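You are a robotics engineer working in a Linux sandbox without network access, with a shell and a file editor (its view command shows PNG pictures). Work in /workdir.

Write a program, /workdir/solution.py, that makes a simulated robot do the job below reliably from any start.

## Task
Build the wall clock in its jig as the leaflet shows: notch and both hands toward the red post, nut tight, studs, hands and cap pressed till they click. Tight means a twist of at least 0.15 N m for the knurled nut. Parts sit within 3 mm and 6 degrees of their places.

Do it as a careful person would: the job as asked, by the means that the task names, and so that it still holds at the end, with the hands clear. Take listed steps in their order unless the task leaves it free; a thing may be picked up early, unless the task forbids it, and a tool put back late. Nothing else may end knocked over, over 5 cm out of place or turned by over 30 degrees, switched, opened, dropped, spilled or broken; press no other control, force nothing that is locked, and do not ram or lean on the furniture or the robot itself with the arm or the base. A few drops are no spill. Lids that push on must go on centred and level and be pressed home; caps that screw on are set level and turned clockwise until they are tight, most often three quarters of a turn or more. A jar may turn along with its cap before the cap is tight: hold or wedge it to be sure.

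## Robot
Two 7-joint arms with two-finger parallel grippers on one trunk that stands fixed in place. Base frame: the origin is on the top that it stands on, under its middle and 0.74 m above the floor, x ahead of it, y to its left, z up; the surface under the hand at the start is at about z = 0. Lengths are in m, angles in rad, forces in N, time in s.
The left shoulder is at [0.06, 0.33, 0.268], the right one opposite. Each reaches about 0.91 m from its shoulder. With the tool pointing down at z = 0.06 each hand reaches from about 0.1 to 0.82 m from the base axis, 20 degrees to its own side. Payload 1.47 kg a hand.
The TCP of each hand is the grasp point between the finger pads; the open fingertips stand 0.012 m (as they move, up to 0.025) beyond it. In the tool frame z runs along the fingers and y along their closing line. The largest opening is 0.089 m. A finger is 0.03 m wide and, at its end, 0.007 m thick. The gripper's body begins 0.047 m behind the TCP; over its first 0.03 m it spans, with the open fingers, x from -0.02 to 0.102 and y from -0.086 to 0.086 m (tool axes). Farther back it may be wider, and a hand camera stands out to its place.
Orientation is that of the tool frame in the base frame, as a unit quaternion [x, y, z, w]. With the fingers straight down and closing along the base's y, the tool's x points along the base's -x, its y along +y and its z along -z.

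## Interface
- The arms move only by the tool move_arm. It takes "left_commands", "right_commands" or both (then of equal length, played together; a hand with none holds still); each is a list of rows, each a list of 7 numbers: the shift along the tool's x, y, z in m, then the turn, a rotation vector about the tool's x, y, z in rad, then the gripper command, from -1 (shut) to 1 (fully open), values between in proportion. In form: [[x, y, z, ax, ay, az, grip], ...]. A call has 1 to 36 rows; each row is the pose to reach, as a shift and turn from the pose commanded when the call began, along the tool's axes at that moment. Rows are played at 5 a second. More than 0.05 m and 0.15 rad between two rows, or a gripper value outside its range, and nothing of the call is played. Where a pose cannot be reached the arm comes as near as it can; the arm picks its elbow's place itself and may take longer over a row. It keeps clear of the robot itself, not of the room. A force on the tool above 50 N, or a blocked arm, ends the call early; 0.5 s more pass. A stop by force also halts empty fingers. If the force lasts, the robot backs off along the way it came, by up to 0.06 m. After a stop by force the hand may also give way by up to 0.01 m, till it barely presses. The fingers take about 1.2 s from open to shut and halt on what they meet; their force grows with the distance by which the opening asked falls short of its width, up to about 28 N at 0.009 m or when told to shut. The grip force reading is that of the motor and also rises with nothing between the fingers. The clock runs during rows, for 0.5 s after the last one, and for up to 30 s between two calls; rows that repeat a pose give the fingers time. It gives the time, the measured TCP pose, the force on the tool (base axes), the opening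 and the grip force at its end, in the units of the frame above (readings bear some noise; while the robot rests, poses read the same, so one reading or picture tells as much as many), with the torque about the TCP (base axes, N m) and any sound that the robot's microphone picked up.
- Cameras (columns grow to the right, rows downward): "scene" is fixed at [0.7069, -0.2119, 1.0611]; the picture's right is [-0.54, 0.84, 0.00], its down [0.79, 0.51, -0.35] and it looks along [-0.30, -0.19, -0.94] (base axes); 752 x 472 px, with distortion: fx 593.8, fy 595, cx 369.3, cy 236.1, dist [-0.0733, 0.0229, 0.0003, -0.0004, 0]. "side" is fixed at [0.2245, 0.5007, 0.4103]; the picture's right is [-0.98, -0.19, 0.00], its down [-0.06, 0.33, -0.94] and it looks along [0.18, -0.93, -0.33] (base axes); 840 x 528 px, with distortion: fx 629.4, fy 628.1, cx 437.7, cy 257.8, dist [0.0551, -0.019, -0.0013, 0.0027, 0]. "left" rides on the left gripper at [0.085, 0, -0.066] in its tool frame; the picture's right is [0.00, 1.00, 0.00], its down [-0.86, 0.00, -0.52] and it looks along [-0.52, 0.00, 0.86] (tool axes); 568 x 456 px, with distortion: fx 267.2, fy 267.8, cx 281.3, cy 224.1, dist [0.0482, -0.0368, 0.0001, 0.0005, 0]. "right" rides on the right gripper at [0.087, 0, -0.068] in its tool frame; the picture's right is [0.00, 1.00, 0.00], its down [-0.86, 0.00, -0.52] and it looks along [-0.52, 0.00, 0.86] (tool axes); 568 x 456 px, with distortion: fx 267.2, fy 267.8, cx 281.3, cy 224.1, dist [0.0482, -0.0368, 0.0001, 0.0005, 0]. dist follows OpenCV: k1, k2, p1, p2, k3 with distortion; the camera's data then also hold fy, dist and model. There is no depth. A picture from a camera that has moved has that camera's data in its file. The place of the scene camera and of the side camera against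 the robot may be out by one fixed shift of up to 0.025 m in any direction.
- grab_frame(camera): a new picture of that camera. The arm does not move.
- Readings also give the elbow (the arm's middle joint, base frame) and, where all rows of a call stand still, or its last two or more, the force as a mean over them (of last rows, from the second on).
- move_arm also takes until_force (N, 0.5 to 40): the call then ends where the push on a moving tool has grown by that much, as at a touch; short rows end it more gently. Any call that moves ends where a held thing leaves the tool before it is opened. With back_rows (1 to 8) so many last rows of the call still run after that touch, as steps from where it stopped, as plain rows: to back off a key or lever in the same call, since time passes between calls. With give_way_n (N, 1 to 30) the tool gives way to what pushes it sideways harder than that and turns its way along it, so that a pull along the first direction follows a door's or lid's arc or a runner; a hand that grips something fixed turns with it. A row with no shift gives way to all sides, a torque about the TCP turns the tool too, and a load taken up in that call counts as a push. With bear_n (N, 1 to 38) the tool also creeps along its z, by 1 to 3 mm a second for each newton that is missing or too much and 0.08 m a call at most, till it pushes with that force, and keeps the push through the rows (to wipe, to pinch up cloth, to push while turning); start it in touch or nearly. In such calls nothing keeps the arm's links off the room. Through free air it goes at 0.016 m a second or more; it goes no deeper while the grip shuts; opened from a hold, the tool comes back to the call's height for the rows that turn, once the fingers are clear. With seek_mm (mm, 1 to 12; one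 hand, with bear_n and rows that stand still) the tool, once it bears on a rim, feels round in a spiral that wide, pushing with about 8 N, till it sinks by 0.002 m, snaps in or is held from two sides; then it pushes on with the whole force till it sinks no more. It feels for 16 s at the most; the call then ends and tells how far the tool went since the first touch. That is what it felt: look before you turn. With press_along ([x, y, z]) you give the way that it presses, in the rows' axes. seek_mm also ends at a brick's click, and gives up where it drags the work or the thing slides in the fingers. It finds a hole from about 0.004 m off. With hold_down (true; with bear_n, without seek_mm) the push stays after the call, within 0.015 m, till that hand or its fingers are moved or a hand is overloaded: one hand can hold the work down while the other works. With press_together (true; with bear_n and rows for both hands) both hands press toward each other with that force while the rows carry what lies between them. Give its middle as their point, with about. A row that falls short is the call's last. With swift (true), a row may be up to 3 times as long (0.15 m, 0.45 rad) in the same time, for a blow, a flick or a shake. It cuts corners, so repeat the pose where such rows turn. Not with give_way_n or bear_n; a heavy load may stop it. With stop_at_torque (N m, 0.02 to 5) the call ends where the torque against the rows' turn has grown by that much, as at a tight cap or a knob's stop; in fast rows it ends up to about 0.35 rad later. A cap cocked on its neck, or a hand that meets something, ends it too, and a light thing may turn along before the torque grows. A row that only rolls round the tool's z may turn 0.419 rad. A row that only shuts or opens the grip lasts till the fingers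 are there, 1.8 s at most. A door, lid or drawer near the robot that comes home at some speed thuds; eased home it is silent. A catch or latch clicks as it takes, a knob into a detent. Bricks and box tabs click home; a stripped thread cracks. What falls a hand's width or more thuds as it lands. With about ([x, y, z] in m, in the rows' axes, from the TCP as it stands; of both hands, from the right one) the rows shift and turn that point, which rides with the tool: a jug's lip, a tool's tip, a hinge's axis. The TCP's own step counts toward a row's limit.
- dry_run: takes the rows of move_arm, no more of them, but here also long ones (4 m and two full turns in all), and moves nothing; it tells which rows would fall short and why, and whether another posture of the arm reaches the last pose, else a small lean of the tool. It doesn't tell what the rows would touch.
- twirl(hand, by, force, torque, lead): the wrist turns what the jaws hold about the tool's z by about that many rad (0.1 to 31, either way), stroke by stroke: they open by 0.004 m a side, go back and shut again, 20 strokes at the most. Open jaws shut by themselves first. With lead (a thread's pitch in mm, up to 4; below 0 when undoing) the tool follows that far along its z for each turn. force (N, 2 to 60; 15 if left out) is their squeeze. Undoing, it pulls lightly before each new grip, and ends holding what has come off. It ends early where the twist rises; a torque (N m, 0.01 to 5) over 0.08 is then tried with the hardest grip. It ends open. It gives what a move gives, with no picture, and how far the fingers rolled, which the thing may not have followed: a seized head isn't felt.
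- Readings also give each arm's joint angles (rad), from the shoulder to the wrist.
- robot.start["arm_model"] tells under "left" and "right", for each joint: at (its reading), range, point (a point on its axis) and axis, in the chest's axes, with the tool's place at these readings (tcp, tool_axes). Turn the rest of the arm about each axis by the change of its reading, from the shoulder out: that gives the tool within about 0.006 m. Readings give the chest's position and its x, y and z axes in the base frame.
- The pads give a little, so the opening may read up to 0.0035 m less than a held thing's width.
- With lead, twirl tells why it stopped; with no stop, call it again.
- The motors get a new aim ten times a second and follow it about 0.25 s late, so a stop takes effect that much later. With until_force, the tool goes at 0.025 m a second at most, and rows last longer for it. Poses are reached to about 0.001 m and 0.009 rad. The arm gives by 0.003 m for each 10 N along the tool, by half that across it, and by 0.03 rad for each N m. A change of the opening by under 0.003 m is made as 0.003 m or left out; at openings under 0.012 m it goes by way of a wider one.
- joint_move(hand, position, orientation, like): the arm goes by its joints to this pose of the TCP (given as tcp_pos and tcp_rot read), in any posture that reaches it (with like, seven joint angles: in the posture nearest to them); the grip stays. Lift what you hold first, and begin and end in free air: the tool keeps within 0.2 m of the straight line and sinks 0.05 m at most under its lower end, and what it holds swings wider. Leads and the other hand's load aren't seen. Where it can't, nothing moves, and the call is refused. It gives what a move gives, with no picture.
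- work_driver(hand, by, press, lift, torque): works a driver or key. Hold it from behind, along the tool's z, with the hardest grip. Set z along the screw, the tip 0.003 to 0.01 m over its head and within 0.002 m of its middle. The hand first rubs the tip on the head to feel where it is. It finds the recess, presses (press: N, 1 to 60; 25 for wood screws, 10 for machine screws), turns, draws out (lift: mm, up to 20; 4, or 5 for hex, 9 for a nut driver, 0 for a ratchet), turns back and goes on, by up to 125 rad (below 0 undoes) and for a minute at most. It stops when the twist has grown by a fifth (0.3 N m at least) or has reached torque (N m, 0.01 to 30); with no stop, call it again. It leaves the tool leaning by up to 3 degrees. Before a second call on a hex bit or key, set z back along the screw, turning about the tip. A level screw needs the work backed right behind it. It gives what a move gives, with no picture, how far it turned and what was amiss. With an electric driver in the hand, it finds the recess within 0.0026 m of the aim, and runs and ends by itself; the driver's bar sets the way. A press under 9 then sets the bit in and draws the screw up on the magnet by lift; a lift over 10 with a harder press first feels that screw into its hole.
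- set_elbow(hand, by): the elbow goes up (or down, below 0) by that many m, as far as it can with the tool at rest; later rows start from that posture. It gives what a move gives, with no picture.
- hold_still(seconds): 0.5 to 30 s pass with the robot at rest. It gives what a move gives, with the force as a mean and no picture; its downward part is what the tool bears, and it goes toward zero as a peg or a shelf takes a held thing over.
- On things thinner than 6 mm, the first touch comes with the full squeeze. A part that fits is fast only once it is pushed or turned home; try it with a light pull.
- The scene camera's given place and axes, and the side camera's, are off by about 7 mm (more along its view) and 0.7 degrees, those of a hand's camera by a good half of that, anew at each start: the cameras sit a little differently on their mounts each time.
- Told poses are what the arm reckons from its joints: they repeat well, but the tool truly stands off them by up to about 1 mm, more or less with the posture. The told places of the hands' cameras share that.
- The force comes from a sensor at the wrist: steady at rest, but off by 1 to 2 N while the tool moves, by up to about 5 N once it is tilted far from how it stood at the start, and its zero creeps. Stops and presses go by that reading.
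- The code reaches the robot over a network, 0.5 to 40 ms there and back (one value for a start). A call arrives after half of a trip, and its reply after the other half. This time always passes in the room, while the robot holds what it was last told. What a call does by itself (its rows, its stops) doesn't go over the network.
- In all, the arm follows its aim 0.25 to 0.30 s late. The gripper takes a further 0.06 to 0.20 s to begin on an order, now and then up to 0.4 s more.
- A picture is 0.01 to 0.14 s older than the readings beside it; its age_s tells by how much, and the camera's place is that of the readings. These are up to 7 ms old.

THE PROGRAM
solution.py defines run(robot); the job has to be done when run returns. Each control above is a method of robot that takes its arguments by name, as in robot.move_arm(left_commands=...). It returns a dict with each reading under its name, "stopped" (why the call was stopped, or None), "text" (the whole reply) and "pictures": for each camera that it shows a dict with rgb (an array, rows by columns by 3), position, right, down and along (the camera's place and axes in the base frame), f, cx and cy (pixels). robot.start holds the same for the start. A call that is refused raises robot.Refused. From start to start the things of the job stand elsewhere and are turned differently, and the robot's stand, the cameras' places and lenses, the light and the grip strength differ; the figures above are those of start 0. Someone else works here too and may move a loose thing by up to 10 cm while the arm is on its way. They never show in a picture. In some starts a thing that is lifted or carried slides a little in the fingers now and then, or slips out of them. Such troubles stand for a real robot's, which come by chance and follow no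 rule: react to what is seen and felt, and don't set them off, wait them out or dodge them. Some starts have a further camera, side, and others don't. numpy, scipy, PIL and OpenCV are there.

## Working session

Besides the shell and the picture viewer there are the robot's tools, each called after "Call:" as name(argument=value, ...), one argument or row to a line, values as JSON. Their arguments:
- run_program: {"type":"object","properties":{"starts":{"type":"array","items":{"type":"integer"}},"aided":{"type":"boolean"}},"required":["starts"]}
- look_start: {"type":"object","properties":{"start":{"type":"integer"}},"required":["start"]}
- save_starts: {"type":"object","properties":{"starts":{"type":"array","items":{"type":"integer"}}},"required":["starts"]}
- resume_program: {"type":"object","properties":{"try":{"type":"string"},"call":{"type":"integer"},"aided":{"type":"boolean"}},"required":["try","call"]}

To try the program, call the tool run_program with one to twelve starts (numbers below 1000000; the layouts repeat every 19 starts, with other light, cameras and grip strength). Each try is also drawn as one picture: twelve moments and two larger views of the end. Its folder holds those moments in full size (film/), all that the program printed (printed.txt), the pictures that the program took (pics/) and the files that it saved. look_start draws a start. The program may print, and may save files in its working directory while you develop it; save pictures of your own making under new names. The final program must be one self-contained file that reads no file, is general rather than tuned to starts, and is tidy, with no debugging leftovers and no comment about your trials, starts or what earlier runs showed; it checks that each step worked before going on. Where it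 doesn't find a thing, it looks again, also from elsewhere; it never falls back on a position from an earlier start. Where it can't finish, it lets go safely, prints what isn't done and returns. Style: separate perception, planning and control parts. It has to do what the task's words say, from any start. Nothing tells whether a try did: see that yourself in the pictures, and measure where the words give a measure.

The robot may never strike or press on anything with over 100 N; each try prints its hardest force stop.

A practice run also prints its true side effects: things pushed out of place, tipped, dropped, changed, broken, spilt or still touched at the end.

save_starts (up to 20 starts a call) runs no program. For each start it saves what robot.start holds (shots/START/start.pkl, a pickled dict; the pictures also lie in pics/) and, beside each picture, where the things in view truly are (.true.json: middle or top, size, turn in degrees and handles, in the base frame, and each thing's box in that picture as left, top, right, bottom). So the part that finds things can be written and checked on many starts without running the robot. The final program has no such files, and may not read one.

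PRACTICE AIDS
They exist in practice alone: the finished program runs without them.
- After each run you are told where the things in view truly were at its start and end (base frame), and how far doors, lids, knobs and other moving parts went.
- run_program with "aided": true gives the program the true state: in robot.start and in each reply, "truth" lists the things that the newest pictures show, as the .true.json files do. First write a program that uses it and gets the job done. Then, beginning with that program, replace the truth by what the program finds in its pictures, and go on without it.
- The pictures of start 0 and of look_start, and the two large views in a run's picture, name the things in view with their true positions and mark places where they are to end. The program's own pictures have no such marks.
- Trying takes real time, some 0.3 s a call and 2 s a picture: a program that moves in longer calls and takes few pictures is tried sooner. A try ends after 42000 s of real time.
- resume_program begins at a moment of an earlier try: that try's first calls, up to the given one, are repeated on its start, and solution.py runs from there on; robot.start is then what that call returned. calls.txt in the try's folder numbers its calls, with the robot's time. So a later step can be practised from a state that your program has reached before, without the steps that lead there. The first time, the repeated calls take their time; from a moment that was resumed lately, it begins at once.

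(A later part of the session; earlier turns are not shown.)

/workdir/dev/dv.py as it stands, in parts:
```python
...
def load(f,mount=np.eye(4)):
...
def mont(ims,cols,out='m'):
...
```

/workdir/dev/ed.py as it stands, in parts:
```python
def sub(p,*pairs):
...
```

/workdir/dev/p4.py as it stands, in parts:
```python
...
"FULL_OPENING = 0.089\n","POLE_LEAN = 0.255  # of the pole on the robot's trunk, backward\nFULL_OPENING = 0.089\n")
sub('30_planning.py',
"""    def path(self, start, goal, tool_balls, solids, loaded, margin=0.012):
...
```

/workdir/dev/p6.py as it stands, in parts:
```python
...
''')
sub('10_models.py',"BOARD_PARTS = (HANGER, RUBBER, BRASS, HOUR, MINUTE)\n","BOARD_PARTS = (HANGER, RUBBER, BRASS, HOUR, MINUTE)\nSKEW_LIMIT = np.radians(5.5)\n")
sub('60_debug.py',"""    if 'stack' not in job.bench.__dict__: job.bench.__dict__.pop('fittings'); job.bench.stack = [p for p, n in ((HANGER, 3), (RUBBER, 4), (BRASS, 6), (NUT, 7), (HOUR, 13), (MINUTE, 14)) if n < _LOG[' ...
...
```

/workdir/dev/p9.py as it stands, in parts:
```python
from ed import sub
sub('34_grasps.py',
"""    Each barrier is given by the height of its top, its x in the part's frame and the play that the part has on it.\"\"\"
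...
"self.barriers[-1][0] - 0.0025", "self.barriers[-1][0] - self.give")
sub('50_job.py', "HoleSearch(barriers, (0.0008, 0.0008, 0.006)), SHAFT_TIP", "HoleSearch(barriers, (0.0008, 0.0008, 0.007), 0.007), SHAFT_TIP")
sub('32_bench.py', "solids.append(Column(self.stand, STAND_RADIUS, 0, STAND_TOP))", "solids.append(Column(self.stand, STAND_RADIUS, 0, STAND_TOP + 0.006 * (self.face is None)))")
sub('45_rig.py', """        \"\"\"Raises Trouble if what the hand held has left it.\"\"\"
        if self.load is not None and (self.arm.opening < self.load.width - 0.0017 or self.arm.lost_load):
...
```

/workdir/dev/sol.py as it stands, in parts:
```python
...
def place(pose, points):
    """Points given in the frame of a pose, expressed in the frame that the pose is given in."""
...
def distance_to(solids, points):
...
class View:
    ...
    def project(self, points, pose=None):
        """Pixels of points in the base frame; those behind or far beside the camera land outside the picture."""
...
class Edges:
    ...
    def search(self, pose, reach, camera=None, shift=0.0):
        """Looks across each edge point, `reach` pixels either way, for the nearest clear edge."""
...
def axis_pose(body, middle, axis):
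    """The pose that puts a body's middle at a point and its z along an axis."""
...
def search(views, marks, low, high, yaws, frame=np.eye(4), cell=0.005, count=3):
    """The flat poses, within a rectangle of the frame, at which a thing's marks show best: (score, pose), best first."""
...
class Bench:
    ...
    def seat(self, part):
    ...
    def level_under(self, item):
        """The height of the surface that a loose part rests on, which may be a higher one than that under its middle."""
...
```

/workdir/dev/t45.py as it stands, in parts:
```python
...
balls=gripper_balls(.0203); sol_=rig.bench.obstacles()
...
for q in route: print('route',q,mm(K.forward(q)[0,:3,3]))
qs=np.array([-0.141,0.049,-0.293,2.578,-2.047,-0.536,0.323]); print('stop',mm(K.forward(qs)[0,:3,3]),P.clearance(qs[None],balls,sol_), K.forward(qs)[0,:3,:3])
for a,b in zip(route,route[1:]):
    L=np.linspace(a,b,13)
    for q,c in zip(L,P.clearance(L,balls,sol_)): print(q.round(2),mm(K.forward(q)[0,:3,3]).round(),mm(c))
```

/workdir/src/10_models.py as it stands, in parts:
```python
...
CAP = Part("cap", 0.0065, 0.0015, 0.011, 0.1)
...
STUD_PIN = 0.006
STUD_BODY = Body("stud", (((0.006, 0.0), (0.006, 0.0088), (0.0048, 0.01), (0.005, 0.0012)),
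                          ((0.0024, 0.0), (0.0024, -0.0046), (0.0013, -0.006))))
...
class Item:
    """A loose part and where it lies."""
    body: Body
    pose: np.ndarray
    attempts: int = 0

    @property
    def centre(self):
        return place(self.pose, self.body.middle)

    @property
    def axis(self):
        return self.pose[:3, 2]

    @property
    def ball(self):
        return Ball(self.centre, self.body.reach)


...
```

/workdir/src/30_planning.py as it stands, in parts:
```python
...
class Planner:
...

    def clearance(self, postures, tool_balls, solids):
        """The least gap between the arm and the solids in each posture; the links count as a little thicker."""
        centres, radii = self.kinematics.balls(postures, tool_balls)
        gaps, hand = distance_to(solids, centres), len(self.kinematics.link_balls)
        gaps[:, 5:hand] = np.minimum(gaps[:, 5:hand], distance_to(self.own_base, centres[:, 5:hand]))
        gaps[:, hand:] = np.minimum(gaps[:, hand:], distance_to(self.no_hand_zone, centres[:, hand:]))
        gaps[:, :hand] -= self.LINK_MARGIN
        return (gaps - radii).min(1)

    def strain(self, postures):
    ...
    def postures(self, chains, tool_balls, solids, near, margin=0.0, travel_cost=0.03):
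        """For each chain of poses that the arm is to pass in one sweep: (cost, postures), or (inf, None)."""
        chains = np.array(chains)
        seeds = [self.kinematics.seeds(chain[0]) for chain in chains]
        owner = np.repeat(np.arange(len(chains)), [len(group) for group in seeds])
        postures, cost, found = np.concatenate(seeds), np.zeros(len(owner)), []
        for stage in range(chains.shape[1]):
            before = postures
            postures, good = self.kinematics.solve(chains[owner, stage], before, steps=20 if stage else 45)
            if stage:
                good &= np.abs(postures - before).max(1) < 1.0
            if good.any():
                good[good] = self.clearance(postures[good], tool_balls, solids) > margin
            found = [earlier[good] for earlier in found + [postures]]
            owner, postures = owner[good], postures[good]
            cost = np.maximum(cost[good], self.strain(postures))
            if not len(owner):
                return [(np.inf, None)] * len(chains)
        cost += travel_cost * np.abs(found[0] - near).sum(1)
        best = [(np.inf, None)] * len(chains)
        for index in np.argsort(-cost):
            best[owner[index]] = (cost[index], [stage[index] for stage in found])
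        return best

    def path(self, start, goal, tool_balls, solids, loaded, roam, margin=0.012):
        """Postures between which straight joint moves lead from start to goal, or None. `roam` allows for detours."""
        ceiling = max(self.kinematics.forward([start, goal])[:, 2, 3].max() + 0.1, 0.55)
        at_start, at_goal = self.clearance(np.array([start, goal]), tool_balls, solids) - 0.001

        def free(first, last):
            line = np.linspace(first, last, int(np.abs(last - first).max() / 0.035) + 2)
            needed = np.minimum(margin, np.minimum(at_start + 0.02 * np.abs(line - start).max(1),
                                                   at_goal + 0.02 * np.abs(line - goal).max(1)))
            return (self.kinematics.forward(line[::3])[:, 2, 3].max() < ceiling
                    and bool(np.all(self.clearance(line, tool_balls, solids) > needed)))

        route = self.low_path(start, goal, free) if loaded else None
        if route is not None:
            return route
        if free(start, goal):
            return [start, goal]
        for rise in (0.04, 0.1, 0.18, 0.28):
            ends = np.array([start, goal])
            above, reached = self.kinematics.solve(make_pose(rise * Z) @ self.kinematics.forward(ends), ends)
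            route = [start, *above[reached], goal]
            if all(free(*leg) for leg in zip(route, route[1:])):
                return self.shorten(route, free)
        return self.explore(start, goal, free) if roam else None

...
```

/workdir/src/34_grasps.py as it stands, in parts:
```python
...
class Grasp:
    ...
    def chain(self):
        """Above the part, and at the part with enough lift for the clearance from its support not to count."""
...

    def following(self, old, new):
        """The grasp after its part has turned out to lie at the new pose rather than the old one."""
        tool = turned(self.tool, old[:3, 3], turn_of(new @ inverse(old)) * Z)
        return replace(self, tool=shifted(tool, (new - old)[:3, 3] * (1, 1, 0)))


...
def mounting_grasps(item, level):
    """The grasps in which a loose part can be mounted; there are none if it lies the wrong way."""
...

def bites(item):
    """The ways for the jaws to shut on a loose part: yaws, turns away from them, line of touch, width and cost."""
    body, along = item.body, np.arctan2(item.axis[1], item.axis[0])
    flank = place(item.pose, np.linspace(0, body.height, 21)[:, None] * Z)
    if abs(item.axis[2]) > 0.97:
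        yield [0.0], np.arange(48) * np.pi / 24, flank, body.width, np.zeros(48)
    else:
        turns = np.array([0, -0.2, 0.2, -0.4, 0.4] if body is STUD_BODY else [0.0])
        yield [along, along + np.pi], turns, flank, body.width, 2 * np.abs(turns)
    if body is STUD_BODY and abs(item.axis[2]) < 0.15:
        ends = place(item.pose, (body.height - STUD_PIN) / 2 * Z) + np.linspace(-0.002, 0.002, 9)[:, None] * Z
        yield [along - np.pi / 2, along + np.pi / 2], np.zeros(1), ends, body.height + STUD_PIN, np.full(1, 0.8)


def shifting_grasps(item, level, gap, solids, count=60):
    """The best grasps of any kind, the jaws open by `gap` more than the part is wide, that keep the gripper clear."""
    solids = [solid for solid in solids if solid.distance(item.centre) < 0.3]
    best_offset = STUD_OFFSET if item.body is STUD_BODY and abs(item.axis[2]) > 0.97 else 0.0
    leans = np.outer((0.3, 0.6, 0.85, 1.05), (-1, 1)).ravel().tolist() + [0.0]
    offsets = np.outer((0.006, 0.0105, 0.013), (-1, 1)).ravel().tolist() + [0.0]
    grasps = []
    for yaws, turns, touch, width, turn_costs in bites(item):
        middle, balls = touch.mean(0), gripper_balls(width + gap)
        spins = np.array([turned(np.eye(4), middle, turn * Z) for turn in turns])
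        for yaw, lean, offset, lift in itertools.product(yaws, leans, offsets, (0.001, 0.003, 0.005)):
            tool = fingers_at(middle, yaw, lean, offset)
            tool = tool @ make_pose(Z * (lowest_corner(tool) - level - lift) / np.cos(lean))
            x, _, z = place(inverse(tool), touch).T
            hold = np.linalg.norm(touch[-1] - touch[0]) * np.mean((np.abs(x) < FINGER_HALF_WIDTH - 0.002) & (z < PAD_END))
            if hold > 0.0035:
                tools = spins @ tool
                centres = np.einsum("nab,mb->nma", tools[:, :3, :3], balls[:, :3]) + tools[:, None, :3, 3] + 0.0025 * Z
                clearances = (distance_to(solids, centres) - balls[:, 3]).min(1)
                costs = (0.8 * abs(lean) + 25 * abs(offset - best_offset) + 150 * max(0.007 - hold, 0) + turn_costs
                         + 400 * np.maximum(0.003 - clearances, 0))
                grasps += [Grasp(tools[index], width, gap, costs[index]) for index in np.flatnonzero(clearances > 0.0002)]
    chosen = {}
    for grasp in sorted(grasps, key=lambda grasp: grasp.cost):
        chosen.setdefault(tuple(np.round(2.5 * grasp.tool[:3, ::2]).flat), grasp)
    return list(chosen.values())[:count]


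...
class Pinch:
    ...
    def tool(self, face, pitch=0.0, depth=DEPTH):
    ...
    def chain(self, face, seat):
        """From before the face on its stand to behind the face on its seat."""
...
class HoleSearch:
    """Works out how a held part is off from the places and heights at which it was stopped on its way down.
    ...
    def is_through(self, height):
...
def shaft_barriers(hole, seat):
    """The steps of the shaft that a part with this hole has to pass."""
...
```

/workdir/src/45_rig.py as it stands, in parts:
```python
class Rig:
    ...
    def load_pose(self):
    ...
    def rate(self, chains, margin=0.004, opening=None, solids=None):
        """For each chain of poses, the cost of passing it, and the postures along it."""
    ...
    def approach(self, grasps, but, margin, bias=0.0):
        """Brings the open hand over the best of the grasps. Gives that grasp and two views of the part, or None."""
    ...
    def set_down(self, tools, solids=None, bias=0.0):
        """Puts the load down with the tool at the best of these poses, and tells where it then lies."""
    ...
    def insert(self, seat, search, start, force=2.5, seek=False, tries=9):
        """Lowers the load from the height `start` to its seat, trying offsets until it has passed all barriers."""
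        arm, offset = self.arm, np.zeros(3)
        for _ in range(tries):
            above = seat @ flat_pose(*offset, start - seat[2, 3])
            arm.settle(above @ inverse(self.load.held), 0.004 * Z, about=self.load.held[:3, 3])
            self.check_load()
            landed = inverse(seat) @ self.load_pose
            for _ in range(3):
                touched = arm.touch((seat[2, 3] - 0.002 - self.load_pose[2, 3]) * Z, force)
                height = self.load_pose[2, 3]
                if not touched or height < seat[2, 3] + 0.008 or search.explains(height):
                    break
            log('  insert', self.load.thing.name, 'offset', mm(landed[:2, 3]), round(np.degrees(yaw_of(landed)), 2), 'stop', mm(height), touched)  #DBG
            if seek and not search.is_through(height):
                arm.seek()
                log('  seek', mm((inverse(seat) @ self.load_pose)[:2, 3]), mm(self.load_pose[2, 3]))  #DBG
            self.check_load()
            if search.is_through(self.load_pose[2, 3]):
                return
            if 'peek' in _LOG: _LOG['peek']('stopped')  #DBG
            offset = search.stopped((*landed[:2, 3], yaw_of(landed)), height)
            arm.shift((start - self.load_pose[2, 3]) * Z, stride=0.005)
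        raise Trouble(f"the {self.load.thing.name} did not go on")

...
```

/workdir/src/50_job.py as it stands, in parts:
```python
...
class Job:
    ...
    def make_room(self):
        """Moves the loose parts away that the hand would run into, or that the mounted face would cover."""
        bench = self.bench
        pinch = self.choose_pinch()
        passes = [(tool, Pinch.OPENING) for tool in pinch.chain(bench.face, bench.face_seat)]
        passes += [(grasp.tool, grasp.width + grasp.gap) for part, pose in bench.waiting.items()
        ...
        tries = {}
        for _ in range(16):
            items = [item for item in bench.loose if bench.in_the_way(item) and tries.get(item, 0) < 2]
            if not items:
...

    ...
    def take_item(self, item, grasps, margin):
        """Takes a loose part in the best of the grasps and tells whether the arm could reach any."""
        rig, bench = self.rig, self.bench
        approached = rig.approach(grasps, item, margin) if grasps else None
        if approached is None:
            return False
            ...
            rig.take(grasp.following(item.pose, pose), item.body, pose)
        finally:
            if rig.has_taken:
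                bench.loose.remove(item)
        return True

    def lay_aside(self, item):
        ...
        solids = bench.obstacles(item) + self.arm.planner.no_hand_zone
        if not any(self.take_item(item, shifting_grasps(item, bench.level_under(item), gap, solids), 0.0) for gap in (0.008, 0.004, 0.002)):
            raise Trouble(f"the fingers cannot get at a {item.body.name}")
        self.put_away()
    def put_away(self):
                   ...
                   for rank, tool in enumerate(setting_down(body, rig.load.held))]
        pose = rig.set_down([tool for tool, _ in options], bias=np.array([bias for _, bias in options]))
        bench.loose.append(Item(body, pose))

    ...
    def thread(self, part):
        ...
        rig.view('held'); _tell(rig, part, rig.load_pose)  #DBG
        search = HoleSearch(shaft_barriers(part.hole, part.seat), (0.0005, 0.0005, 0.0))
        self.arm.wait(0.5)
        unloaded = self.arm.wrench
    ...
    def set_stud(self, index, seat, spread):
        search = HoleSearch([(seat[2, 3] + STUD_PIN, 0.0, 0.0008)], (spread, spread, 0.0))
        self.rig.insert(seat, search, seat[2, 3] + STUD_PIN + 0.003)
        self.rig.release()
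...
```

```bash
cd /workdir && ls runs/*/*dropped.pkl runs/*/*_down.pkl | tr '\n' ' '; cat src/20_perception.py | sed -n 1,215p
```

```text
runs/009_start0/12_down.pkl runs/009_start0/13_down.pkl runs/009_start0/14_down.pkl runs/009_start0/15_down.pkl runs/009_start0/16_down.pkl runs/009_start0/17_down.pkl runs/010_start0/20_down.pkl runs/010_start0/21_down.pkl runs/010_start0/22_down.pkl runs/010_start0/28_down.pkl runs/010_start0/29_down.pkl runs/010_start0/30_down.pkl runs/027_start0/0028_dropped.pkl runs/027_start0/0031_dropped.pkl runs/027_start0/0045_down.pkl runs/027_start0/0060_down.pkl runs/027_start0/0075_down.pkl runs/027_start0/0090_down.pkl runs/027_start0/0115_dropped.pkl runs/027_start0/0118_dropped.pkl runs/027_start0/0132_down.pkl runs/027_start0/0149_down.pkl runs/027_start0/0164_down.pkl runs/027_start0/0180_down.pkl runs/027_start0/0204_dropped.pkl runs/027_start0/0207_dropped.pkl runs/027_start0/0221_down.pkl runs/027_start0/0236_down.pkl runs/027_start0/0254_down.pkl runs/027_start0/0272_down.pkl runs/028_start0/0018_down.pkl runs/028_start0/0034_down.pkl runs/028_start0/0050_down.pkl runs/028_start0/0066_down.pkl runs/028_start0/0082_down.pkl runs/028_start0/0100_down.pkl runs/028_start0/0116_down.pkl runs/028_start0/0135_down.pkl runs/029_start15/1121_dropped.pkl runs/029_start15/1124_dropped.pkl runs/029_start3/0214_dropped.pkl runs/029_start3/0217_dropped.pkl runs/029_start5/0665_dropped.pkl runs/029_start5/0668_dropped.pkl runs/035_start29/0853_dropped.pkl runs/035_start29/0856_dropped.pkl runs/036_start31/0134_dropped.pkl runs/036_start31/0137_dropped.pkl runs/036_start37/0090_dropped.pkl runs/036_start37/0093_dropped.pkl runs/036_start37/0295_dropped.pkl runs/036_start37/0298_dropped.pkl # ======================================================================================================================
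# Perception
# ======================================================================================================================

class View:
    """A picture and the camera that took it. `mount` corrects the camera's told place; `tool` is the hand it rides on."""

    def __init__(self, picture, mount=np.eye(4), tool=None, opening=FULL_OPENING):
        self.image = np.asarray(picture["rgb"], np.float32)
        self.size = np.array(self.image.shape[1::-1])
        axes = np.array([picture["right"], picture["down"], picture["along"]], float).T
        self.told = make_pose(picture["position"], Rotation.from_matrix(axes).as_matrix())
        self.pose = self.told @ mount
        self.focal = np.array([picture["f"], picture.get("fy", picture["f"])], float)
        self.centre = np.array([picture["cx"], picture["cy"]], float)
        self.distortion = np.array(picture.get("dist", np.zeros(5)), float)
        self.tool, self.opening = tool, opening

    @property
    def eye(self):
        return self.pose[:3, 3]

    def moved_to(self, tool):
        """The same hand camera with the tool elsewhere, to tell beforehand what it would see."""
        view = copy.copy(self)
        view.tool, view.pose = tool, tool @ inverse(self.tool) @ self.pose
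        return view

    def remounted(self, mount):
        view = copy.copy(self)
        view.pose = self.told @ mount
        return view

    def project(self, points, pose=None):
        """Pixels of points in the base frame; those behind or far beside the camera land outside the picture."""
        pose = self.pose if pose is None else pose
        local = (np.asarray(points, float) - pose[:3, 3]) @ pose[:3, :3]
        depth = np.maximum(local[..., 2], np.hypot(local[..., 0], local[..., 1]) / 1.7 + 1e-9)
        x, y = local[..., 0] / depth, local[..., 1] / depth
        k1, k2, p1, p2, k3 = self.distortion
        square = x * x + y * y
        capped = np.minimum(square, 1.9)
        radial = 1 + capped * (k1 + capped * (k2 + capped * k3))
        return np.stack([x * radial + 2 * p1 * x * y + p2 * (square + 2 * x * x),
                         y * radial + 2 * p2 * x * y + p1 * (square + 2 * y * y)], -1) * self.focal + self.centre

    def rays(self, pixels):
        pixels = np.asarray(pixels, float)
        flat = cv2.undistortPoints(((pixels - self.centre) / self.focal).reshape(-1, 1, 2), np.eye(3), self.distortion)
        return unit(np.c_[flat.reshape(-1, 2), np.ones(len(flat))] @ self.pose[:3, :3].T).reshape(*pixels.shape[:-1], 3)

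    def on_level(self, pixels, height):
        rays = self.rays(pixels)
        return self.eye + rays * ((height - self.eye[2]) / np.minimum(rays[..., 2], -1e-6))[..., None]

    def scale(self, point):
        """Pixels per metre at a point."""
        return self.focal[0] / max((point - self.eye) @ self.pose[:3, 2], 0.02)

    @cached_property
    def cues(self):
        return colour_cues(self)

    def on_grid(self, cue, points, cell):
        """A colour cue at the points of a grid, averaged over cells of this size."""
        blur = 0.3 * cell * self.focal[0] / max(self.eye[2] * 1.2, 0.1)
        return sample(cv2.GaussianBlur(self.cues[cue], (0, 0), blur), self.project(points))

    def open_area(self, margin=0.002):
        """1 where the gripper does not stand in the picture, else 0."""
        area = np.ones(self.image.shape[:2], np.float32)
        if self.tool is not None:
            balls = gripper_balls(self.opening)
            balls = balls[(balls[:, 2] > -0.08) & (balls[:, 0] < 0.03)]
            centres = place(self.tool, balls[:, :3])
            for centre, pixel, radius in zip(centres, self.project(centres), balls[:, 3]):
                cv2.circle(area, tuple(np.round(pixel).astype(int).tolist()),
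                           int(1.1 * (radius + margin) * self.scale(centre)), 0, -1)
        return area

    def sees(self, points, solids, margin=0.002, growth=-0.0003):
        """Which points lie in the picture, with neither the gripper nor a solid in front."""
        points = np.asarray(points, float)
        return (sample(self.open_area(margin), self.project(points)) > 0.99) & ~hidden(solids, self.eye, points, growth)


def sample(image, pixels):
    """Interpolated values of an image at pixels of any shape; 0 outside."""
    flat = np.asarray(pixels, np.float32).reshape(-1, 2)
    padded = np.pad(flat, ((0, -len(flat) % 512), (0, 0))).reshape(-1, 512, 2) if len(flat) else np.zeros((1, 1, 2), "f")
    values = cv2.remap(image, padded, None, cv2.INTER_LINEAR, borderMode=cv2.BORDER_CONSTANT)
    return values.reshape(-1, *image.shape[2:])[:len(flat)].reshape(*np.shape(pixels)[:-1], *image.shape[2:])


# ----------------------------------------------------------------------------------------------------------------------
# Fitting the edges of a known shape to pictures
# ----------------------------------------------------------------------------------------------------------------------

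class Outline:
    """The edges of a shape, in the shape's own frame."""

    def __init__(self, spacing):
        self.spacing = spacing
        self.fixed, self.columns = [], []

    def line(self, start, end):
        start, end = np.array(start, float), np.array(end, float)
        count = max(2, int(np.linalg.norm(end - start) / self.spacing))
        shares = (np.arange(count)[:, None] + 0.5) / count
        self.fixed.append((start + shares * (end - start), np.tile(unit(end - start), (count, 1))))
        return self

    def polygon(self, corners, z):
        for start, end in zip(corners, [*corners[1:], corners[0]]):
            self.line((*start, z), (*end, z))
        return self

    def rectangle(self, low, high, z):
        return self.polygon([(low[0], low[1]), (high[0], low[1]), (high[0], high[1]), (low[0], high[1])], z)

    def circle(self, centre, radius, z, start=0.0, end=2 * np.pi):
        count = max(int(radius * (end - start) / self.spacing), int(2.6 * (end - start)), 2)
        angles = start + (np.arange(count) + 0.5) / count * (end - start)
        cos, sin = np.cos(angles), np.sin(angles)
        self.fixed.append((np.c_[centre[0] + radius * cos, centre[1] + radius * sin, 0 * cos + z], np.c_[-sin, cos, 0 * cos]))
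        return self

    def column(self, centre, radius, low, high):
        """The two sides of an upright cylinder, which depend on where it is seen from."""
        self.columns.append((np.array([*centre, 0.0]), radius, low, high))
        return self

    def seen_from(self, eye):
        """Points on the edges and their directions; every edge runs counter-clockwise round what it bounds."""
        parts = list(self.fixed)
        for centre, radius, low, high in self.columns:
            away = (eye - centre)[:2]
            if np.linalg.norm(away) > 2 * radius:
                count = max(3, int(2 * (high - low) / self.spacing))
                heights = low + (np.arange(count)[:, None] + 0.5) / count * (high - low)
                for side in (-1, 1):
                    yaw = np.arctan2(away[1], away[0]) + side * np.arccos(radius / np.linalg.norm(away))
                    parts.append((centre + radius * heading(yaw) + heights * Z, np.tile(side * Z, (count, 1))))
        self.ids = np.concatenate([np.full(len(p[0]), i) for i, p in enumerate(parts)])  #DBG
        return np.concatenate([part[0] for part in parts]), np.concatenate([part[1] for part in parts])


class Edges:
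    """The visible edge points of an outline in one view, and where the picture shows them."""

    def __init__(self, view, outline, pose, solids, image=None, margin=0.002):
        points, directions = outline.seen_from(place(inverse(pose), view.eye))
        seen = view.sees(place(pose, points), solids, margin)
        self.view, self.points, self.directions = view, points[seen], directions[seen]
        self.image = view.image if image is None else image
        self.found = self.normals = self.weights = None
        self.ids = outline.ids[seen]  #DBG

    def contrast(self, pixels, normals):
        """The step in colour across edges with these normals."""
        along = normals[..., ::-1] * (1, -1)
        step = sum(sample(self.image, pixels + 0.75 * normals + slide * along)
                   - sample(self.image, pixels - 0.75 * normals + slide * along) for slide in (-1.0, 0.0, 1.0)) / 3
        inside = np.all((pixels > 2) & (pixels < self.view.size - 3), -1)
        return (np.maximum(step, 0) if self.image.ndim == 2 else np.linalg.norm(step, axis=-1)) * inside

    def projected(self, pose, camera=None):
        pixels = self.view.project(place(pose, self.points), camera)
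        along = self.view.project(place(pose, self.points + 1e-4 * self.directions), camera) - pixels + 1e-9
        return pixels, unit(along[:, ::-1] * (1, -1))

    def best_shift(self, pose, reach):
        """The shift in the picture, of at most `reach` pixels, at which the edges match best, and that match."""
        pixels, normals = self.projected(pose)
        steps = np.arange(-reach, reach + 0.1, 1.0 if reach < 12 else 1.5)
        shifts = np.stack(np.meshgrid(steps, steps), -1).reshape(-1, 1, 2)
        every = slice(None, None, len(pixels) // 200 + 1)
        match = np.minimum(self.contrast(pixels[every] + shifts, normals[every]), 14).mean(1)
        return shifts[np.argmax(match), 0], match.max()

    def search(self, pose, reach, camera=None, shift=0.0):
        """Looks across each edge point, `reach` pixels either way, for the nearest clear edge."""
        pixels, self.normals = self.projected(pose, camera)
        pixels = pixels + shift
        offsets = np.arange(-reach - 0.5, reach + 0.6, 0.5)
        strength = self.contrast(pixels[:, None] + offsets[:, None] * self.normals[:, None], self.normals[:, None])
        left, middle, right = strength[:, :-2], strength[:, 1:-1], strength[:, 2:]
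        merit = np.sqrt(middle) * ((middle >= left) & (middle > right)) * np.exp(-0.5 * (offsets[1:-1] / reach) ** 2)
        rows, best = np.arange(len(pixels)), np.argmax(merit, 1)
        left, middle, right = left[rows, best], middle[rows, best], right[rows, best]
        fine = np.clip((right - left) / np.maximum(2 * middle - left - right, 1e-6) / 2, -0.5, 0.5)
        self.found = pixels + (offsets[1:-1][best] + 0.5 * fine)[:, None] * self.normals
        self.weights = np.clip((middle - 3) / 14, 0, 1) * (merit[rows, best] > 0)

    def errors(self, pose, camera=None):
        return ((self.view.project(place(pose, self.points), camera) - self.found) * self.normals).sum(1)

    def support(self, pose, camera=None, within=0.8):
        """The share of the edge points that the picture bears out."""
        return float(np.mean((np.abs(self.errors(pose, camera)) < within) & (self.weights > 0.2))) if len(self.points) else 0.0


def refine(edge_sets, model, spreads, reaches=(4, 2.5, 1.5), shifts=None):
    """Finds the parameters for which `model` (parameters, index of the view -> pose, camera pose) fits the edges.

    `spreads` tells how far each parameter is likely to be from 0."""
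    spreads = np.array(spreads, float)
    values = np.zeros(len(spreads))
    for stage, reach in enumerate(reaches):
        for index, edges in enumerate(edge_sets):
            pose, camera = model(values * spreads, index)
            edges.search(pose, reach, camera, shifts[index] if shifts and not stage else 0.0)
        weights = np.concatenate([edges.weights for edges in edge_sets])

        def errors(trial):
```

```bash
cd /workdir && sed -n 215,341p src/20_perception.py | grep -n -A32 -E "^def (fit_outline|part_outline)" | cut -d- -f2- | cut -c1-150 | head -70; cat dev/dv.py | head -40; python3 dev/pk.py out 3 0.9 runs/036_start31/0134_dropped.pkl runs/035_start29/0853_dropped.pkl runs/036_start37/0090_dropped.pkl runs/029_start15/1121_dropped.pkl runs/036_start32/0521_stud.pkl runs/036_start37/0810_shaft.pkl
```

```text
14:def fit_outline(views, outline, guess, solids=(), spreads=(0.004, 0.004, 0.001, 0.001, 0.001, 0.05), reach=0, filter=None,
                reaches=(4, 2.5, 1.5), margin=0.002):
    """The pose near the guess at which an outline fits the views, and the share of its edges that was found."""
    edge_sets = [Edges(view, outline, guess, solids, filter and filter(view), margin) for view in views]
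    edge_sets = [edges for edges in edge_sets if len(edges.points) >= 8]
    if not edge_sets:
        return guess, 0.0
    shifts = [edges.best_shift(guess, reach)[0] for edges in edge_sets] if reach else None
    change = refine(edge_sets, lambda p, index: (guess @ make_pose(p[:3], p[3:]), None), spreads, reaches, shifts)
    pose = guess @ make_pose(change[:3], change[3:])
    _LOG['edges'] = (edge_sets, pose)  #DBG
    return pose, float(np.average([edges.support(pose) for edges in edge_sets], weights=[len(e.points) for e in edge_sets]))


def jig_outline():
    outline = Outline(0.004).rectangle(PLATE_LOW, PLATE_HIGH, PLATE_HIGH[2])
    for half in (HOUSING_HALF, POCKET_HALF):
        outline.rectangle((-half, -half), (half, half), HOUSING_TOP)
    for post in POSTS:
        outline.circle(post, POST_RADIUS, POST_TOP).column(post, POST_RADIUS, 0.02, POST_TOP - 0.002)
    return outline.column(RED_POST, RED_POST_RADIUS, 0.015, RED_POST_TOP - 0.002)


def board_outline():
    outline = Outline(0.004).rectangle(np.negative(BOARD_HALF), BOARD_HALF, BOARD_TOP)
    for hole in BOARD_HOLES:
        outline.circle(hole, 0.0028, BOARD_TOP)
    for (x, y), half in RIDGES:
        for side, end in itertools.product((-1, 1), repeat=2):
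            outline.line((x + end * 0.011, y + side * half, RIDGE_TOP), (x + end * 0.018, y + side * half, RIDGE_TOP))
    return outline


-
64:def part_outline(part):
    outline = Outline(0.0012)
    if part is not CAP:
        outline.circle((0, 0), part.hole, part.height)
    if part is not HANGER:
        outline.circle((0, 0), part.radius, part.height)
    for (start, end), side in itertools.product(zip(part.blade, part.blade[1:]), (-1, 1)):
        start, end = (np.array([x, side * y, 0.0018]) for x, y in (start, end))
        if part is HANGER:
            if start[1] == end[1]:
                outline.line(start, end)
        elif start[0] > 0:
            outline.line(start + max(0.009 - start[0], 0) * unit(end - start), end)
    if part is HANGER:
        outline.circle((0.042, 0), 0.0033, part.height)
        for x in (part.blade[0][0], part.blade[-1][0]):
            outline.line((x, -0.004, part.height), (x, 0.004, part.height))
    return outline


def locate_shaft(views, guess, stack, solids):
    """The shaft's foot, from the steps that stand out above the parts stacked on it, and the share of edges found."""
    outline, steps, low = Outline(0.0008), [], stack
    for radius, top in SHAFT_STEPS:
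        if top > low + 0.002:
            outline.column((0, 0), radius, max(low, top - 0.012) + 0.0007, top - 0.0007).circle((0, 0), radius, top)
            steps.append(Column(guess[:2, 3], radius, low, top))
            low = top
    return fit_outline(views, outline, guess, [*solids, *steps], (0.0015, 0.0015, 0.0007, 1e-6, 1e-6, 1e-6), 4, reaches=(2.5, 1.5, 1.5))


def best_turn(views, outline, pose, turns, reach, solids=lambda pose: ()):
    """The pose, turned about its z by one of the angles, at which an outline matches best within `reach` pixels."""
import sys, glob; sys.path.insert(0,'/workdir/dev')
import sol; from sol import *; import truth as tr
sol.log=log=lambda *a: None
def load(f,mount=np.eye(4)):
    d=pickle.load(open(f,'rb')); v=View(d['pic'],mount,d.get('tool'),d.get('w',0.089)); v.d=d; v.name=f.split('/')[-1][:-4]; return v
def views(run,pat,mount=np.eye(4)): return [load(f,mount) for f in sorted(glob.glob(f'/workdir/runs/{run}/*_{pat}.pkl'))]
def tjig(s):
    o,a=tr.jig(s); return flat_pose(o[0],o[1],a)
def draw(e,pose,camera=None,sc=3,pad=15,maxs=560):
    px=e.view.project(place(pose,e.points),camera); lo=np.maximum(px.min(0)-pad,0).astype(int); hi=np.minimum(px.max(0)+pad,e.view.size).astype(int)
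    sc=min(sc,maxs/(hi-lo).max())
    im=(255*(e.view.image[lo[1]:hi[1],lo[0]:hi[0],::-1]/255)**0.75).astype(np.uint8); im=cv2.resize(im,None,fx=sc,fy=sc,interpolation=cv2.INTER_CUBIC)
    er=e.errors(pose,camera)
    for p,x,w in zip(px,er,e.weights):
        cv2.circle(im,tuple((((p-lo+.5)*sc-.5)*8).astype(int).tolist()),8,(0,255,0) if abs(x)<.8 and w>.2 else (255,0,255),-1,cv2.LINE_AA,3)
    return im
def mont(ims,cols,out='m'):
    h=max(i.shape[0] for i in ims); w=max(i.shape[1] for i in ims)
    ims=[cv2.copyMakeBorder(i,0,h-i.shape[0],0,w-i.shape[1],cv2.BORDER_CONSTANT) for i in ims]
    while len(ims)%cols: ims.append(np.zeros_like(ims[0]))
    cv2.imwrite('/workdir/view/'+out+'.png',np.vstack([np.hstack(ims[i:i+cols]) for i in range(0,len(ims),cols)]))
def rect(v,T,xr,yr,res,grid=0.01,gain=1.0):
    xs=np.arange(xr[0],xr[1],res); ys=np.arange(yr[1],yr[0],-res)
    P=place(T,np.stack([*np.meshgrid(xs,ys),np.zeros((len(ys),len(xs)))],-1))
    im=np.mean([cv2.remap(w.image[:,:,::-1].copy(),w.project(P).astype(np.float32),None,cv2.INTER_CUBIC) for w in (v if isinstance(v,list) else [v])],0)
    im=(255*np.clip(im/255.*gain,0,1)**0.7).astype(np.uint8); ov=im.copy()
    for g in np.arange(np.ceil(xr[0]/grid),xr[1]/grid):
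        c=int(round((g*grid-xr[0])/res)); cv2.line(ov,(c,0),(c,len(ys)),(255,255,0),1)
        if g%2==0: [cv2.putText(i,'%d'%round(g*grid*1e3),(c+1,10),0,0.35,(0,0,255),1) for i in (im,ov)]
    for g in np.arange(np.ceil(yr[0]/grid),yr[1]/grid):
        c=int(round((yr[1]-g*grid)/res)); cv2.line(ov,(0,c),(len(xs),c),(255,255,0),1)
        if g%2==0: [cv2.putText(i,'%d'%round(g*grid*1e3),(0,c-1),0,0.35,(0,0,255),1) for i in (im,ov)]
    return cv2.addWeighted(im,0.8,ov,0.2,0)
def dims(items,make,d0,prior=0.001,slop=None,rounds=(3,2,1.5),solids=lambda p:[]):
    """items: list of (views,pose); make(d)->outline; fits d and one pose for each item"""
    keys=list(d0); d=dict(d0); poses=[p for v,p in items]; slop=np.array(slop or [.001,.001,.001,.002,.002,.02])
    for reach in rounds:
        o=make(d); sets=[]
        for k,(vs,_) in enumerate(items):
            for v in vs:
```

View /workdir/view/out.png

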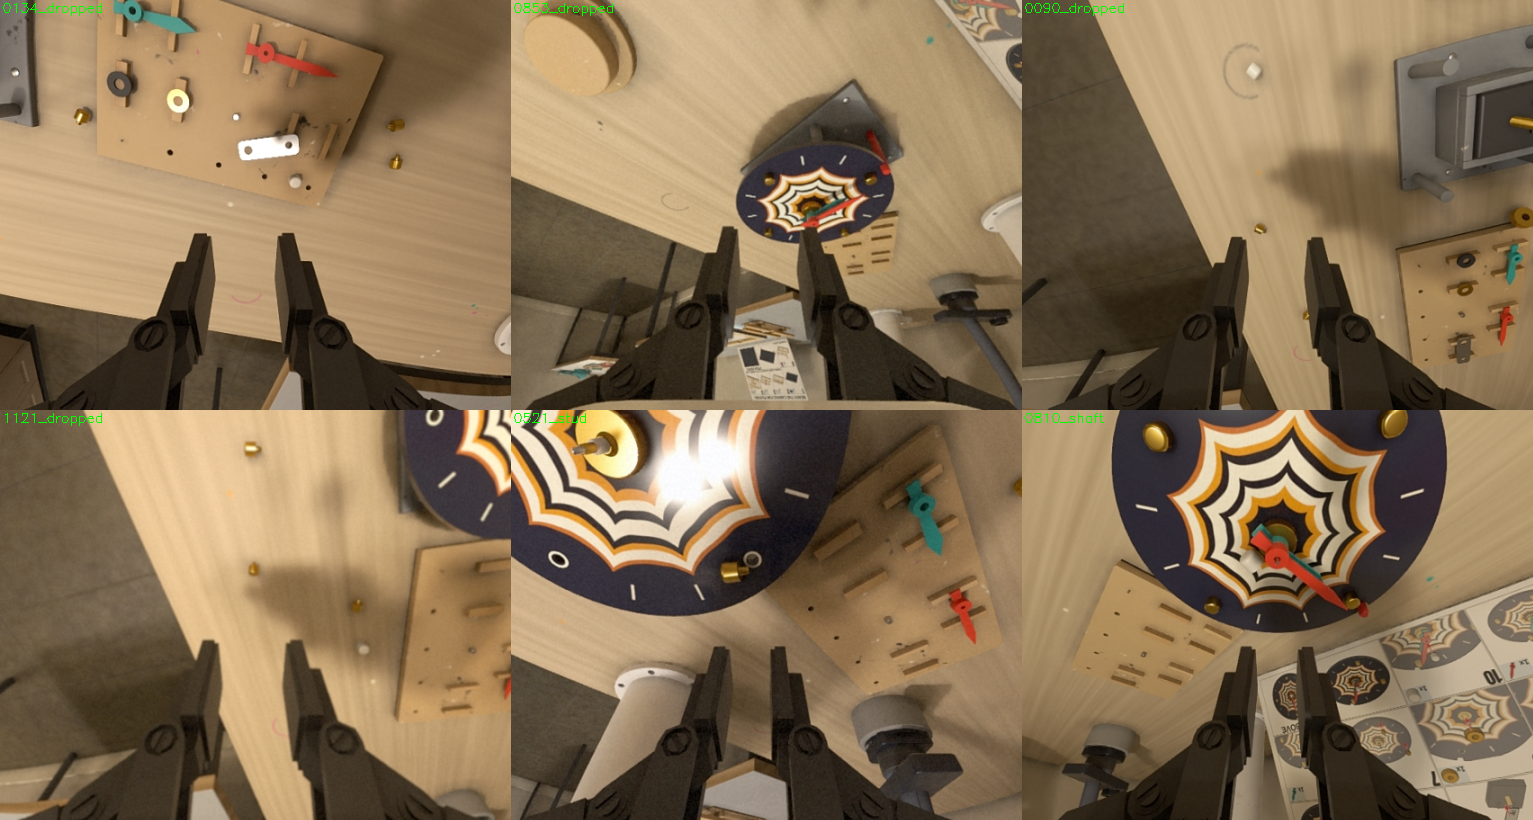

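```bash
cd /workdir && grep -h "RAISED" runs/03[4-6]_start*/log.txt | sed -E 's/.*RAISED //' | sort | uniq -c | sort -rn; grep -h "\] seated" runs/03[4-6]_start*/log.txt | awk '{n=$5; s=$NF; if(!(n in mn)||s<mn[n])mn[n]=s; c[n]++; t[n]+=s} END{for(n in c) print n, c[n], "min", mn[n], "mean", t[n]/c[n]}'; grep -h "\] seated cap" runs/03[4-6]_start*/log.txt | sed -E 's/.*seated cap//; s/ +/ /g; s/([0-9]\.[0-9]{2})[0-9]+/\1/g; s/\] \[.*\]/]/' | tr '\n' ';'; sed -n '/^class Box/,/^def hidden/p' src/00_head.py | head -80; sed -n '/^def hidden/,$p' src/00_head.py
```

```text
      8 no stud could be taken
      6 the fingers met something above the stud
      6 the fingers cannot get at a stud
      6 the arm found no way to the notch of the face
      3 the stud has moved
      3 the fingers missed the stud
      3 the cap slipped out of the fingers
      3 a stud was not found
      2 the hanger is lost
      2 the cap did not go on
      1 the stud did not go on
      1 the nut slipped out of the fingers
      1 the hanger slipped out of the fingers
      1 the hand met something on its way to a part
      1 the fingers missed the nut
      1 the fingers missed the cap
      1 the face does not lie on its seat
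      1 the arm ran into something
      1 a stud did not stay in its hole
cap 32 min 0.4852941176470588 mean 0.732996
nut 20 min 0.6834532374100719 mean 0.80912
hour 27 min 0.7083333333333334 mean 0.831564
hanger 21 min 0.7276422764227642 mean 0.956811
rubber 22 min 0.528 mean 0.659403
minute 21 min 0.6461538461538462 mean 0.771515
brass 21 min 0.8135593220338984 mean 0.92015
 [0.19 0.26 0.88] 0.89; [ 0.14 0.01 -0.49] 0.86; [-0.85 -0.09 0.77] 0.85; [-0.36 -0.43 -0.36] 0.83; [-0.32 1.11 1.69] 0.66; [-1.07 1.57 2.05] 0.55; [ 0.4 -1.21 0.49] 0.88; [ 0.43 -1.21 -0.88] 0.67; [ 1.05 -0.99 0.61] 0.70; [1.41 0.15 0.69] 0.63; [ 0.32 -0.85 0.53] 0.72; [-0.08 -0.74 -0.2 ] 0.83; [0.24 0.02 0.02] 0.83; [0.62 0.64 0.38] 0.69; [ 0.2 -0.37 0.38] 0.63; [0.25 0.43 1.54] 0.61; [0.6 0.08 0.53] 0.73; [ 0.4 -0.13 -0.31] 0.75; [0.29 0.08 0.21] 0.91; [0.32 1.32 0.88] 0.70; [0.06 0.27 1.04] 0.66; [-0.06 0.08 -0.79] 0.63; [-1.47 0.44 0.44] 0.77; [-0.67 -0.38 -0.47] 0.75; [0.77 1.63 3.33] 0.61; [-0.47 0.46 -0.25] 0.72; [0.23 0.34 0.73] 0.85; [ 0.69 0.41 -0.48] 0.83; [-0.43 -2.59 -1.9 ] 0.51; [-0.93 -1.47 -0.33] 0.48; [-0.27 0.18 0.48] 0.80; [-0.06 0.22 -0.24] 0.77;class Box:
    pose: np.ndarray
    half: np.ndarray

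    @classmethod
    def spanning(cls, frame, low, high):
        low, high = np.array(low, float), np.array(high, float)
        return cls(frame @ make_pose((low + high) / 2), (high - low) / 2)

    def distance(self, points):
        over = np.abs((points - self.pose[:3, 3]) @ self.pose[:3, :3]) - self.half
        return np.linalg.norm(np.maximum(over, 0), axis=-1) + np.minimum(over.max(-1), 0)

    def crossing(self, start, ways, margin):
        """Where the lines start + t * way enter and leave the solid, grown by the margin."""
        start, ways = (start - self.pose[:3, 3]) @ self.pose[:3, :3], ways @ self.pose[:3, :3] + 1e-12
        ends = np.stack([(side * (self.half + margin) - start) / ways for side in (-1, 1)])
        return ends.min(0).max(-1), ends.max(0).min(-1)


@dataclass
class Column:
    """An upright cylinder."""
    centre: np.ndarray
    radius: float
    low: float
    high: float

    def distance(self, points):
        side = np.hypot(points[..., 0] - self.centre[0], points[..., 1] - self.centre[1]) - self.radius
        ends = np.maximum(self.low - points[..., 2], points[..., 2] - self.high)
        return np.hypot(np.maximum(side, 0), np.maximum(ends, 0)) + np.minimum(np.maximum(side, ends), 0)

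    def crossing(self, start, ways, margin):
        enter, leave = round_crossing(start[:2] - self.centre[:2], ways[..., :2], self.radius + margin)
        ends = np.stack([(height - start[2]) / (ways[..., 2] + 1e-12) for height in (self.low - margin, self.high + margin)])
        return np.maximum(enter, ends.min(0)), np.minimum(leave, ends.max(0))


@dataclass
class Ball:
    centre: np.ndarray
    radius: float

    def distance(self, points):
        return np.linalg.norm(points - self.centre, axis=-1) - self.radius

    def crossing(self, start, ways, margin):
        return round_crossing(start - self.centre, ways, self.radius + margin)


def round_crossing(start, ways, radius):
    """Where lines enter and leave a circle or sphere about the origin; they leave first if they miss it."""
    square = (ways * ways).sum(-1) + 1e-18
    nearest = -(ways @ start) / square
    excess = nearest ** 2 - (start @ start - radius ** 2) / square
    half = np.sign(excess) * np.sqrt(np.abs(excess))
    return nearest - half, nearest + half


def hidden(solids, eye, points, margin):
def hidden(solids, eye, points, margin):
    """Which points have a solid, grown by the margin, between them and the eye."""
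    blocked = np.zeros(np.shape(points)[:-1], bool)
    for solid in solids:
        enter, leave = solid.crossing(eye, points - eye, margin)
        blocked |= (enter < leave) & (enter < 1) & (enter > 0)
    return blocked


def distance_to(solids, points):
    nearest = np.full(np.shape(points)[:-1], np.inf)
    for solid in solids:
        nearest = np.minimum(nearest, solid.distance(points))
    return nearest
```

```bash
cd /workdir/dev && cat > p10.py <<'EOF'
from ed import sub
sub('30_planning.py',
'''    def clearance(self, postures, tool_balls, solids):
        """The least gap between the arm and the solids in each posture; the links count as a little thicker."""
        centres, radii = self.kinematics.balls(postures, tool_balls)
        gaps, hand = distance_to(solids, centres), len(self.kinematics.link_balls)
        gaps[:, 5:hand] = np.minimum(gaps[:, 5:hand], distance_to(self.own_base, centres[:, 5:hand]))
        gaps[:, hand:] = np.minimum(gaps[:, hand:], distance_to(self.no_hand_zone, centres[:, hand:]))
        gaps[:, :hand] -= self.LINK_MARGIN
        return (gaps - radii).min(1)
''','''    def gaps(self, postures, tool_balls, solids):
        """In each posture, how far each sphere is from the solids and from the arm's own base; links count as thicker."""
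        centres, radii = self.kinematics.balls(postures, tool_balls)
        hand = len(self.kinematics.link_balls)
        radii[:hand] += self.LINK_MARGIN
        return np.c_[distance_to(solids, centres) - radii, distance_to(self.own_base, centres[:, 5:hand]) - radii[5:hand],
                     distance_to(self.no_hand_zone, centres[:, hand:]) - radii[hand:]]
''',
'self.clearance(postures[good], tool_balls, solids) > margin','self.gaps(postures[good], tool_balls, solids).min(1) > margin',
'''        at_start, at_goal = self.clearance(np.array([start, goal]), tool_balls, solids) - 0.001
''','''        gaps = self.gaps(np.array([start, goal]), tool_balls, solids) - 0.001
        at_start, at_goal = np.minimum(gaps, np.maximum(gaps.min(1, keepdims=True), 0))
''',
'''at_start + 0.02 * np.abs(line - start).max(1),''','''at_start + 0.02 * np.abs(line - start).max(1, keepdims=True),''',
'''at_goal + 0.02 * np.abs(line - goal).max(1)))''','''at_goal + 0.02 * np.abs(line - goal).max(1, keepdims=True)))''',
'np.all(self.clearance(line, tool_balls, solids) > needed)','np.all(self.gaps(line, tool_balls, solids) > needed)')
sub('10_models.py','''    attempts: int = 0
''','''    attempts: int = 0
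    misses: tuple = ()  # tool poses in which the fingers have failed to get it
''')
sub('34_grasps.py','''    def following(self, old, new):''','''    def likeness(self, tool):
        """1 if the fingers stand as they do at that tool pose, and near 0 if they are turned by half a radian."""
        return np.exp((abs(self.tool[:3, 1] @ tool[:3, 1]) + self.tool[:3, 2] @ tool[:3, 2] - 2) / 0.04)

    def following(self, old, new):''',
'''                         + 400 * np.maximum(0.003 - clearances, 0))''','''                         + 500 * np.maximum(0.0035 - clearances, 0) + 0.0075 / gap)''')
sub('45_rig.py','''            if seek and not search.is_through(height):
''','''            if seek and not search.is_through(height + 0.0013):
''','''            if search.is_through(self.load_pose[2, 3]):
''','''            if search.is_through(self.load_pose[2, 3]) and np.linalg.norm((self.load_pose - seat)[:2, 3]) < 0.0045:
''')
sub('50_job.py',
'''tries.get(item, 0) < 2]''','''tries.get(item, 0) < 5]''',
'''        for _ in range(16):
            items''','''        for _ in range(24):
            items''',
'''        approached = rig.approach(grasps, item, margin) if grasps else None
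''','''        doubts = np.array([3.0 * sum(map(grasp.likeness, item.misses)) for grasp in grasps])
        approached = rig.approach(grasps, item, margin, doubts) if grasps else None
''',
'''        finally:
            if rig.has_taken:
                bench.loose.remove(item)
''','''        finally:
            item.misses += (grasp.tool,)
            if rig.has_taken:
                bench.loose.remove(item)
''',
'''        if not any(self.take_item(item, shifting_grasps(item, bench.level_under(item), gap, solids), 0.0) for gap in (0.008, 0.004, 0.002)):
''','''        grasps = [grasp for gap in (0.008, 0.004, 0.002) for grasp in shifting_grasps(item, bench.level_under(item), gap, solids)]
        if not self.take_item(item, grasps, 0.0):
''',
'''        pose = rig.set_down([tool for tool, _ in options], bias=np.array([bias for _, bias in options]))
''','''        tools, bias = zip(*options)
        later = rig.rate([regrasp(body, tool @ rig.load.held).chain() for tool in tools], 0.0, body.width + 0.011)[0]
        pose = rig.set_down(tools, bias=np.minimum(later, 12) + bias)
''',
'''        search = HoleSearch(shaft_barriers(part.hole, part.seat), (0.0005, 0.0005, 0.0))
''','''        search = HoleSearch(shaft_barriers(part.hole, part.seat), (0.0005, 0.0005, 0.0), 0.0012 if part is CAP else 0.0025)
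''',
'''(spread, spread, 0.0))
        self.rig.insert(seat, search, seat[2, 3] + STUD_PIN + 0.003)''','''(spread, spread, 0.0), 0.0033)
        self.rig.insert(seat, search, seat[2, 3] + STUD_PIN + 0.003, tries=12)''')
sub('34_grasps.py','''def bites(item):''','''def regrasp(body, pose):
    """A grasp in which a loose part could be mounted once it has been let go at this pose and has come to rest."""
    axis = pose[:3, 2] * (1, 1, 0) + 1e-6 * X if body is STUD_BODY else Z
    return mounting_grasps(Item(body, axis_pose(body, place(pose, body.middle), axis)), 0.004)[0]


def bites(item):''')
EOF
python3 p10.py && cd .. && python3 dev/build.py lib && cd dev && sed -i 's/P.clearance(qs\[None\],balls,sol_)/P.gaps(qs[None],balls,sol_).min()/; s/P.clearance(L,balls,sol_)/P.gaps(L,balls,sol_).min(1)/; s/np.linspace(a,b,13)/np.linspace(a,b,5)/' t45.py && python3 t45.py 2>&1 | tail -32; cat off.py
```

```text
[-0.302  0.607 -0.3    2.459 -2.634 -1.011 -0.138] [-0.171 -0.342 -0.019  2.749  0.19   1.347  0.234]
[ 0.1672  0.274  -0.7675  2.5201 -2.7116 -1.308  -0.0059]
Traceback (most recent call last):
  File "/workdir/dev/t45.py", line 11, in <module>
    for q in route: print('route',q,mm(K.forward(q)[0,:3,3]))
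             ^^^^^
TypeError: 'NoneType' object is not iterable
from dv import *
def tp(t,dy=0,z=0): return flat_pose(t['centre'][0],t['centre'][1],np.radians(t['yaw']+dy),z)
class Fake:
    def __init__(s,k): s.start=pickle.load(open(f'/workdir/shots/{k}/start.pkl','rb'))
def world(k):
    T=tr.truth(k); b=Bench(tjig(k)); r=Fake(k)
    if k==16:
        vs=[View(p,tool=Arm(r,c).pose if c in('left','right') else None) for c,p in r.start['pictures'].items()]
        b.jig=b.shaft=max((search([v],JIG_MARKS,(-.1,-.85),(.9,.85),np.radians([-45,-135]))[0] for v in vs),key=lambda x:x[0])[1]
    arm=min((Arm(r,s) for s in ('left','right')),key=lambda a:np.linalg.norm(a.kinematics.shoulder-b.jig[:3,3]))
    b.board=tp(T['parts board'][0],90) if 'parts board' in T else b.jig@flat_pose(0,-.25)
    b.leaflet=tp(T['leaflet'][0],90)@flat_pose(-.0935,0) if 'leaflet' in T else b.jig@flat_pose(.2,0)
    b.face=tp(T['poured clock face'][0],90,.0465); b.stand=b.face[:2,3]
    b.waiting={p:b.board@flat_pose(*p.slot,RIDGE_TOP) for p in BOARD_PARTS}
    sh=arm.kinematics.shoulder*(1,-1,1); b.other_arm=[Column(sh,.1,0,.37)]
    for n,B in (('hour stud',STUD_BODY),('knurled nut',NUT_BODY),('white cap',CAP_BODY)):
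        for t in T.get(n,[]):
            c=np.array(t['centre']); tl=np.radians(t['tilt']); y=np.radians(t['yaw'])
            if B is NUT_BODY and tl>.3:
                so=[jig_solids(b.jig)[0],board_solids(b.board)[0]]; q=c*(1,1,0)+.005*Z; g=[distance_to(so,q+1e-4*a)-distance_to(so,q) for a in (X,Y)]; y=np.arctan2(g[1],g[0])
            ax=heading(y)*np.sin(tl)+Z*np.cos(tl)
            b.loose.append(Item(B,axis_pose(B,c+(.003*ax if B is STUD_BODY else 0),ax)))
    return Rig(arm,b)
```

```bash
cd /workdir/dev && cat > t47.py <<'EOF'
from dv import *
ims=[]
for f in sorted(glob.glob('/workdir/runs/035_start29/0[89]*_inspect.pkl')+glob.glob('/workdir/runs/035_start29/0[89]*_hover.pkl')+glob.glob('/workdir/runs/036_start37/0[0-17]*_inspect.pkl')+glob.glob('/workdir/runs/036_start37/0[0-17]*_hover.pkl')):
    d=pickle.load(open(f,'rb')); v=load(f,d['mount'])
    t=[t for t in d['truth'] or [] if t['name']=='white cap']
    if not t: continue
    t=t[0]; c=np.array(t['centre'])
    if np.linalg.norm(c-v.eye)>.17: continue
    p=v.project(c); im=cv2.getRectSubPix(v.image[...,::-1].copy(),(48,48),tuple(p.tolist())); im=cv2.resize(im,None,fx=4,fy=4,interpolation=cv2.INTER_CUBIC).clip(0,255).astype(np.uint8)
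    cv2.putText(im,'%s t%d'%(v.name[:8],t['tilt']),(2,12),0,.4,(255,0,0),1); ims.append(im)
print(len(ims),t); mont(ims[:32],8,'out')
EOF
python3 t47.py
```

```text
18 {'name': 'white cap', 'centre': [0.745, -0.352, 0.006], 'size': [0.013, 0.013, 0.011], 'yaw': -100.0, 'tilt': 88, 'foot_top_z': [-0.003, 0.015]}
```

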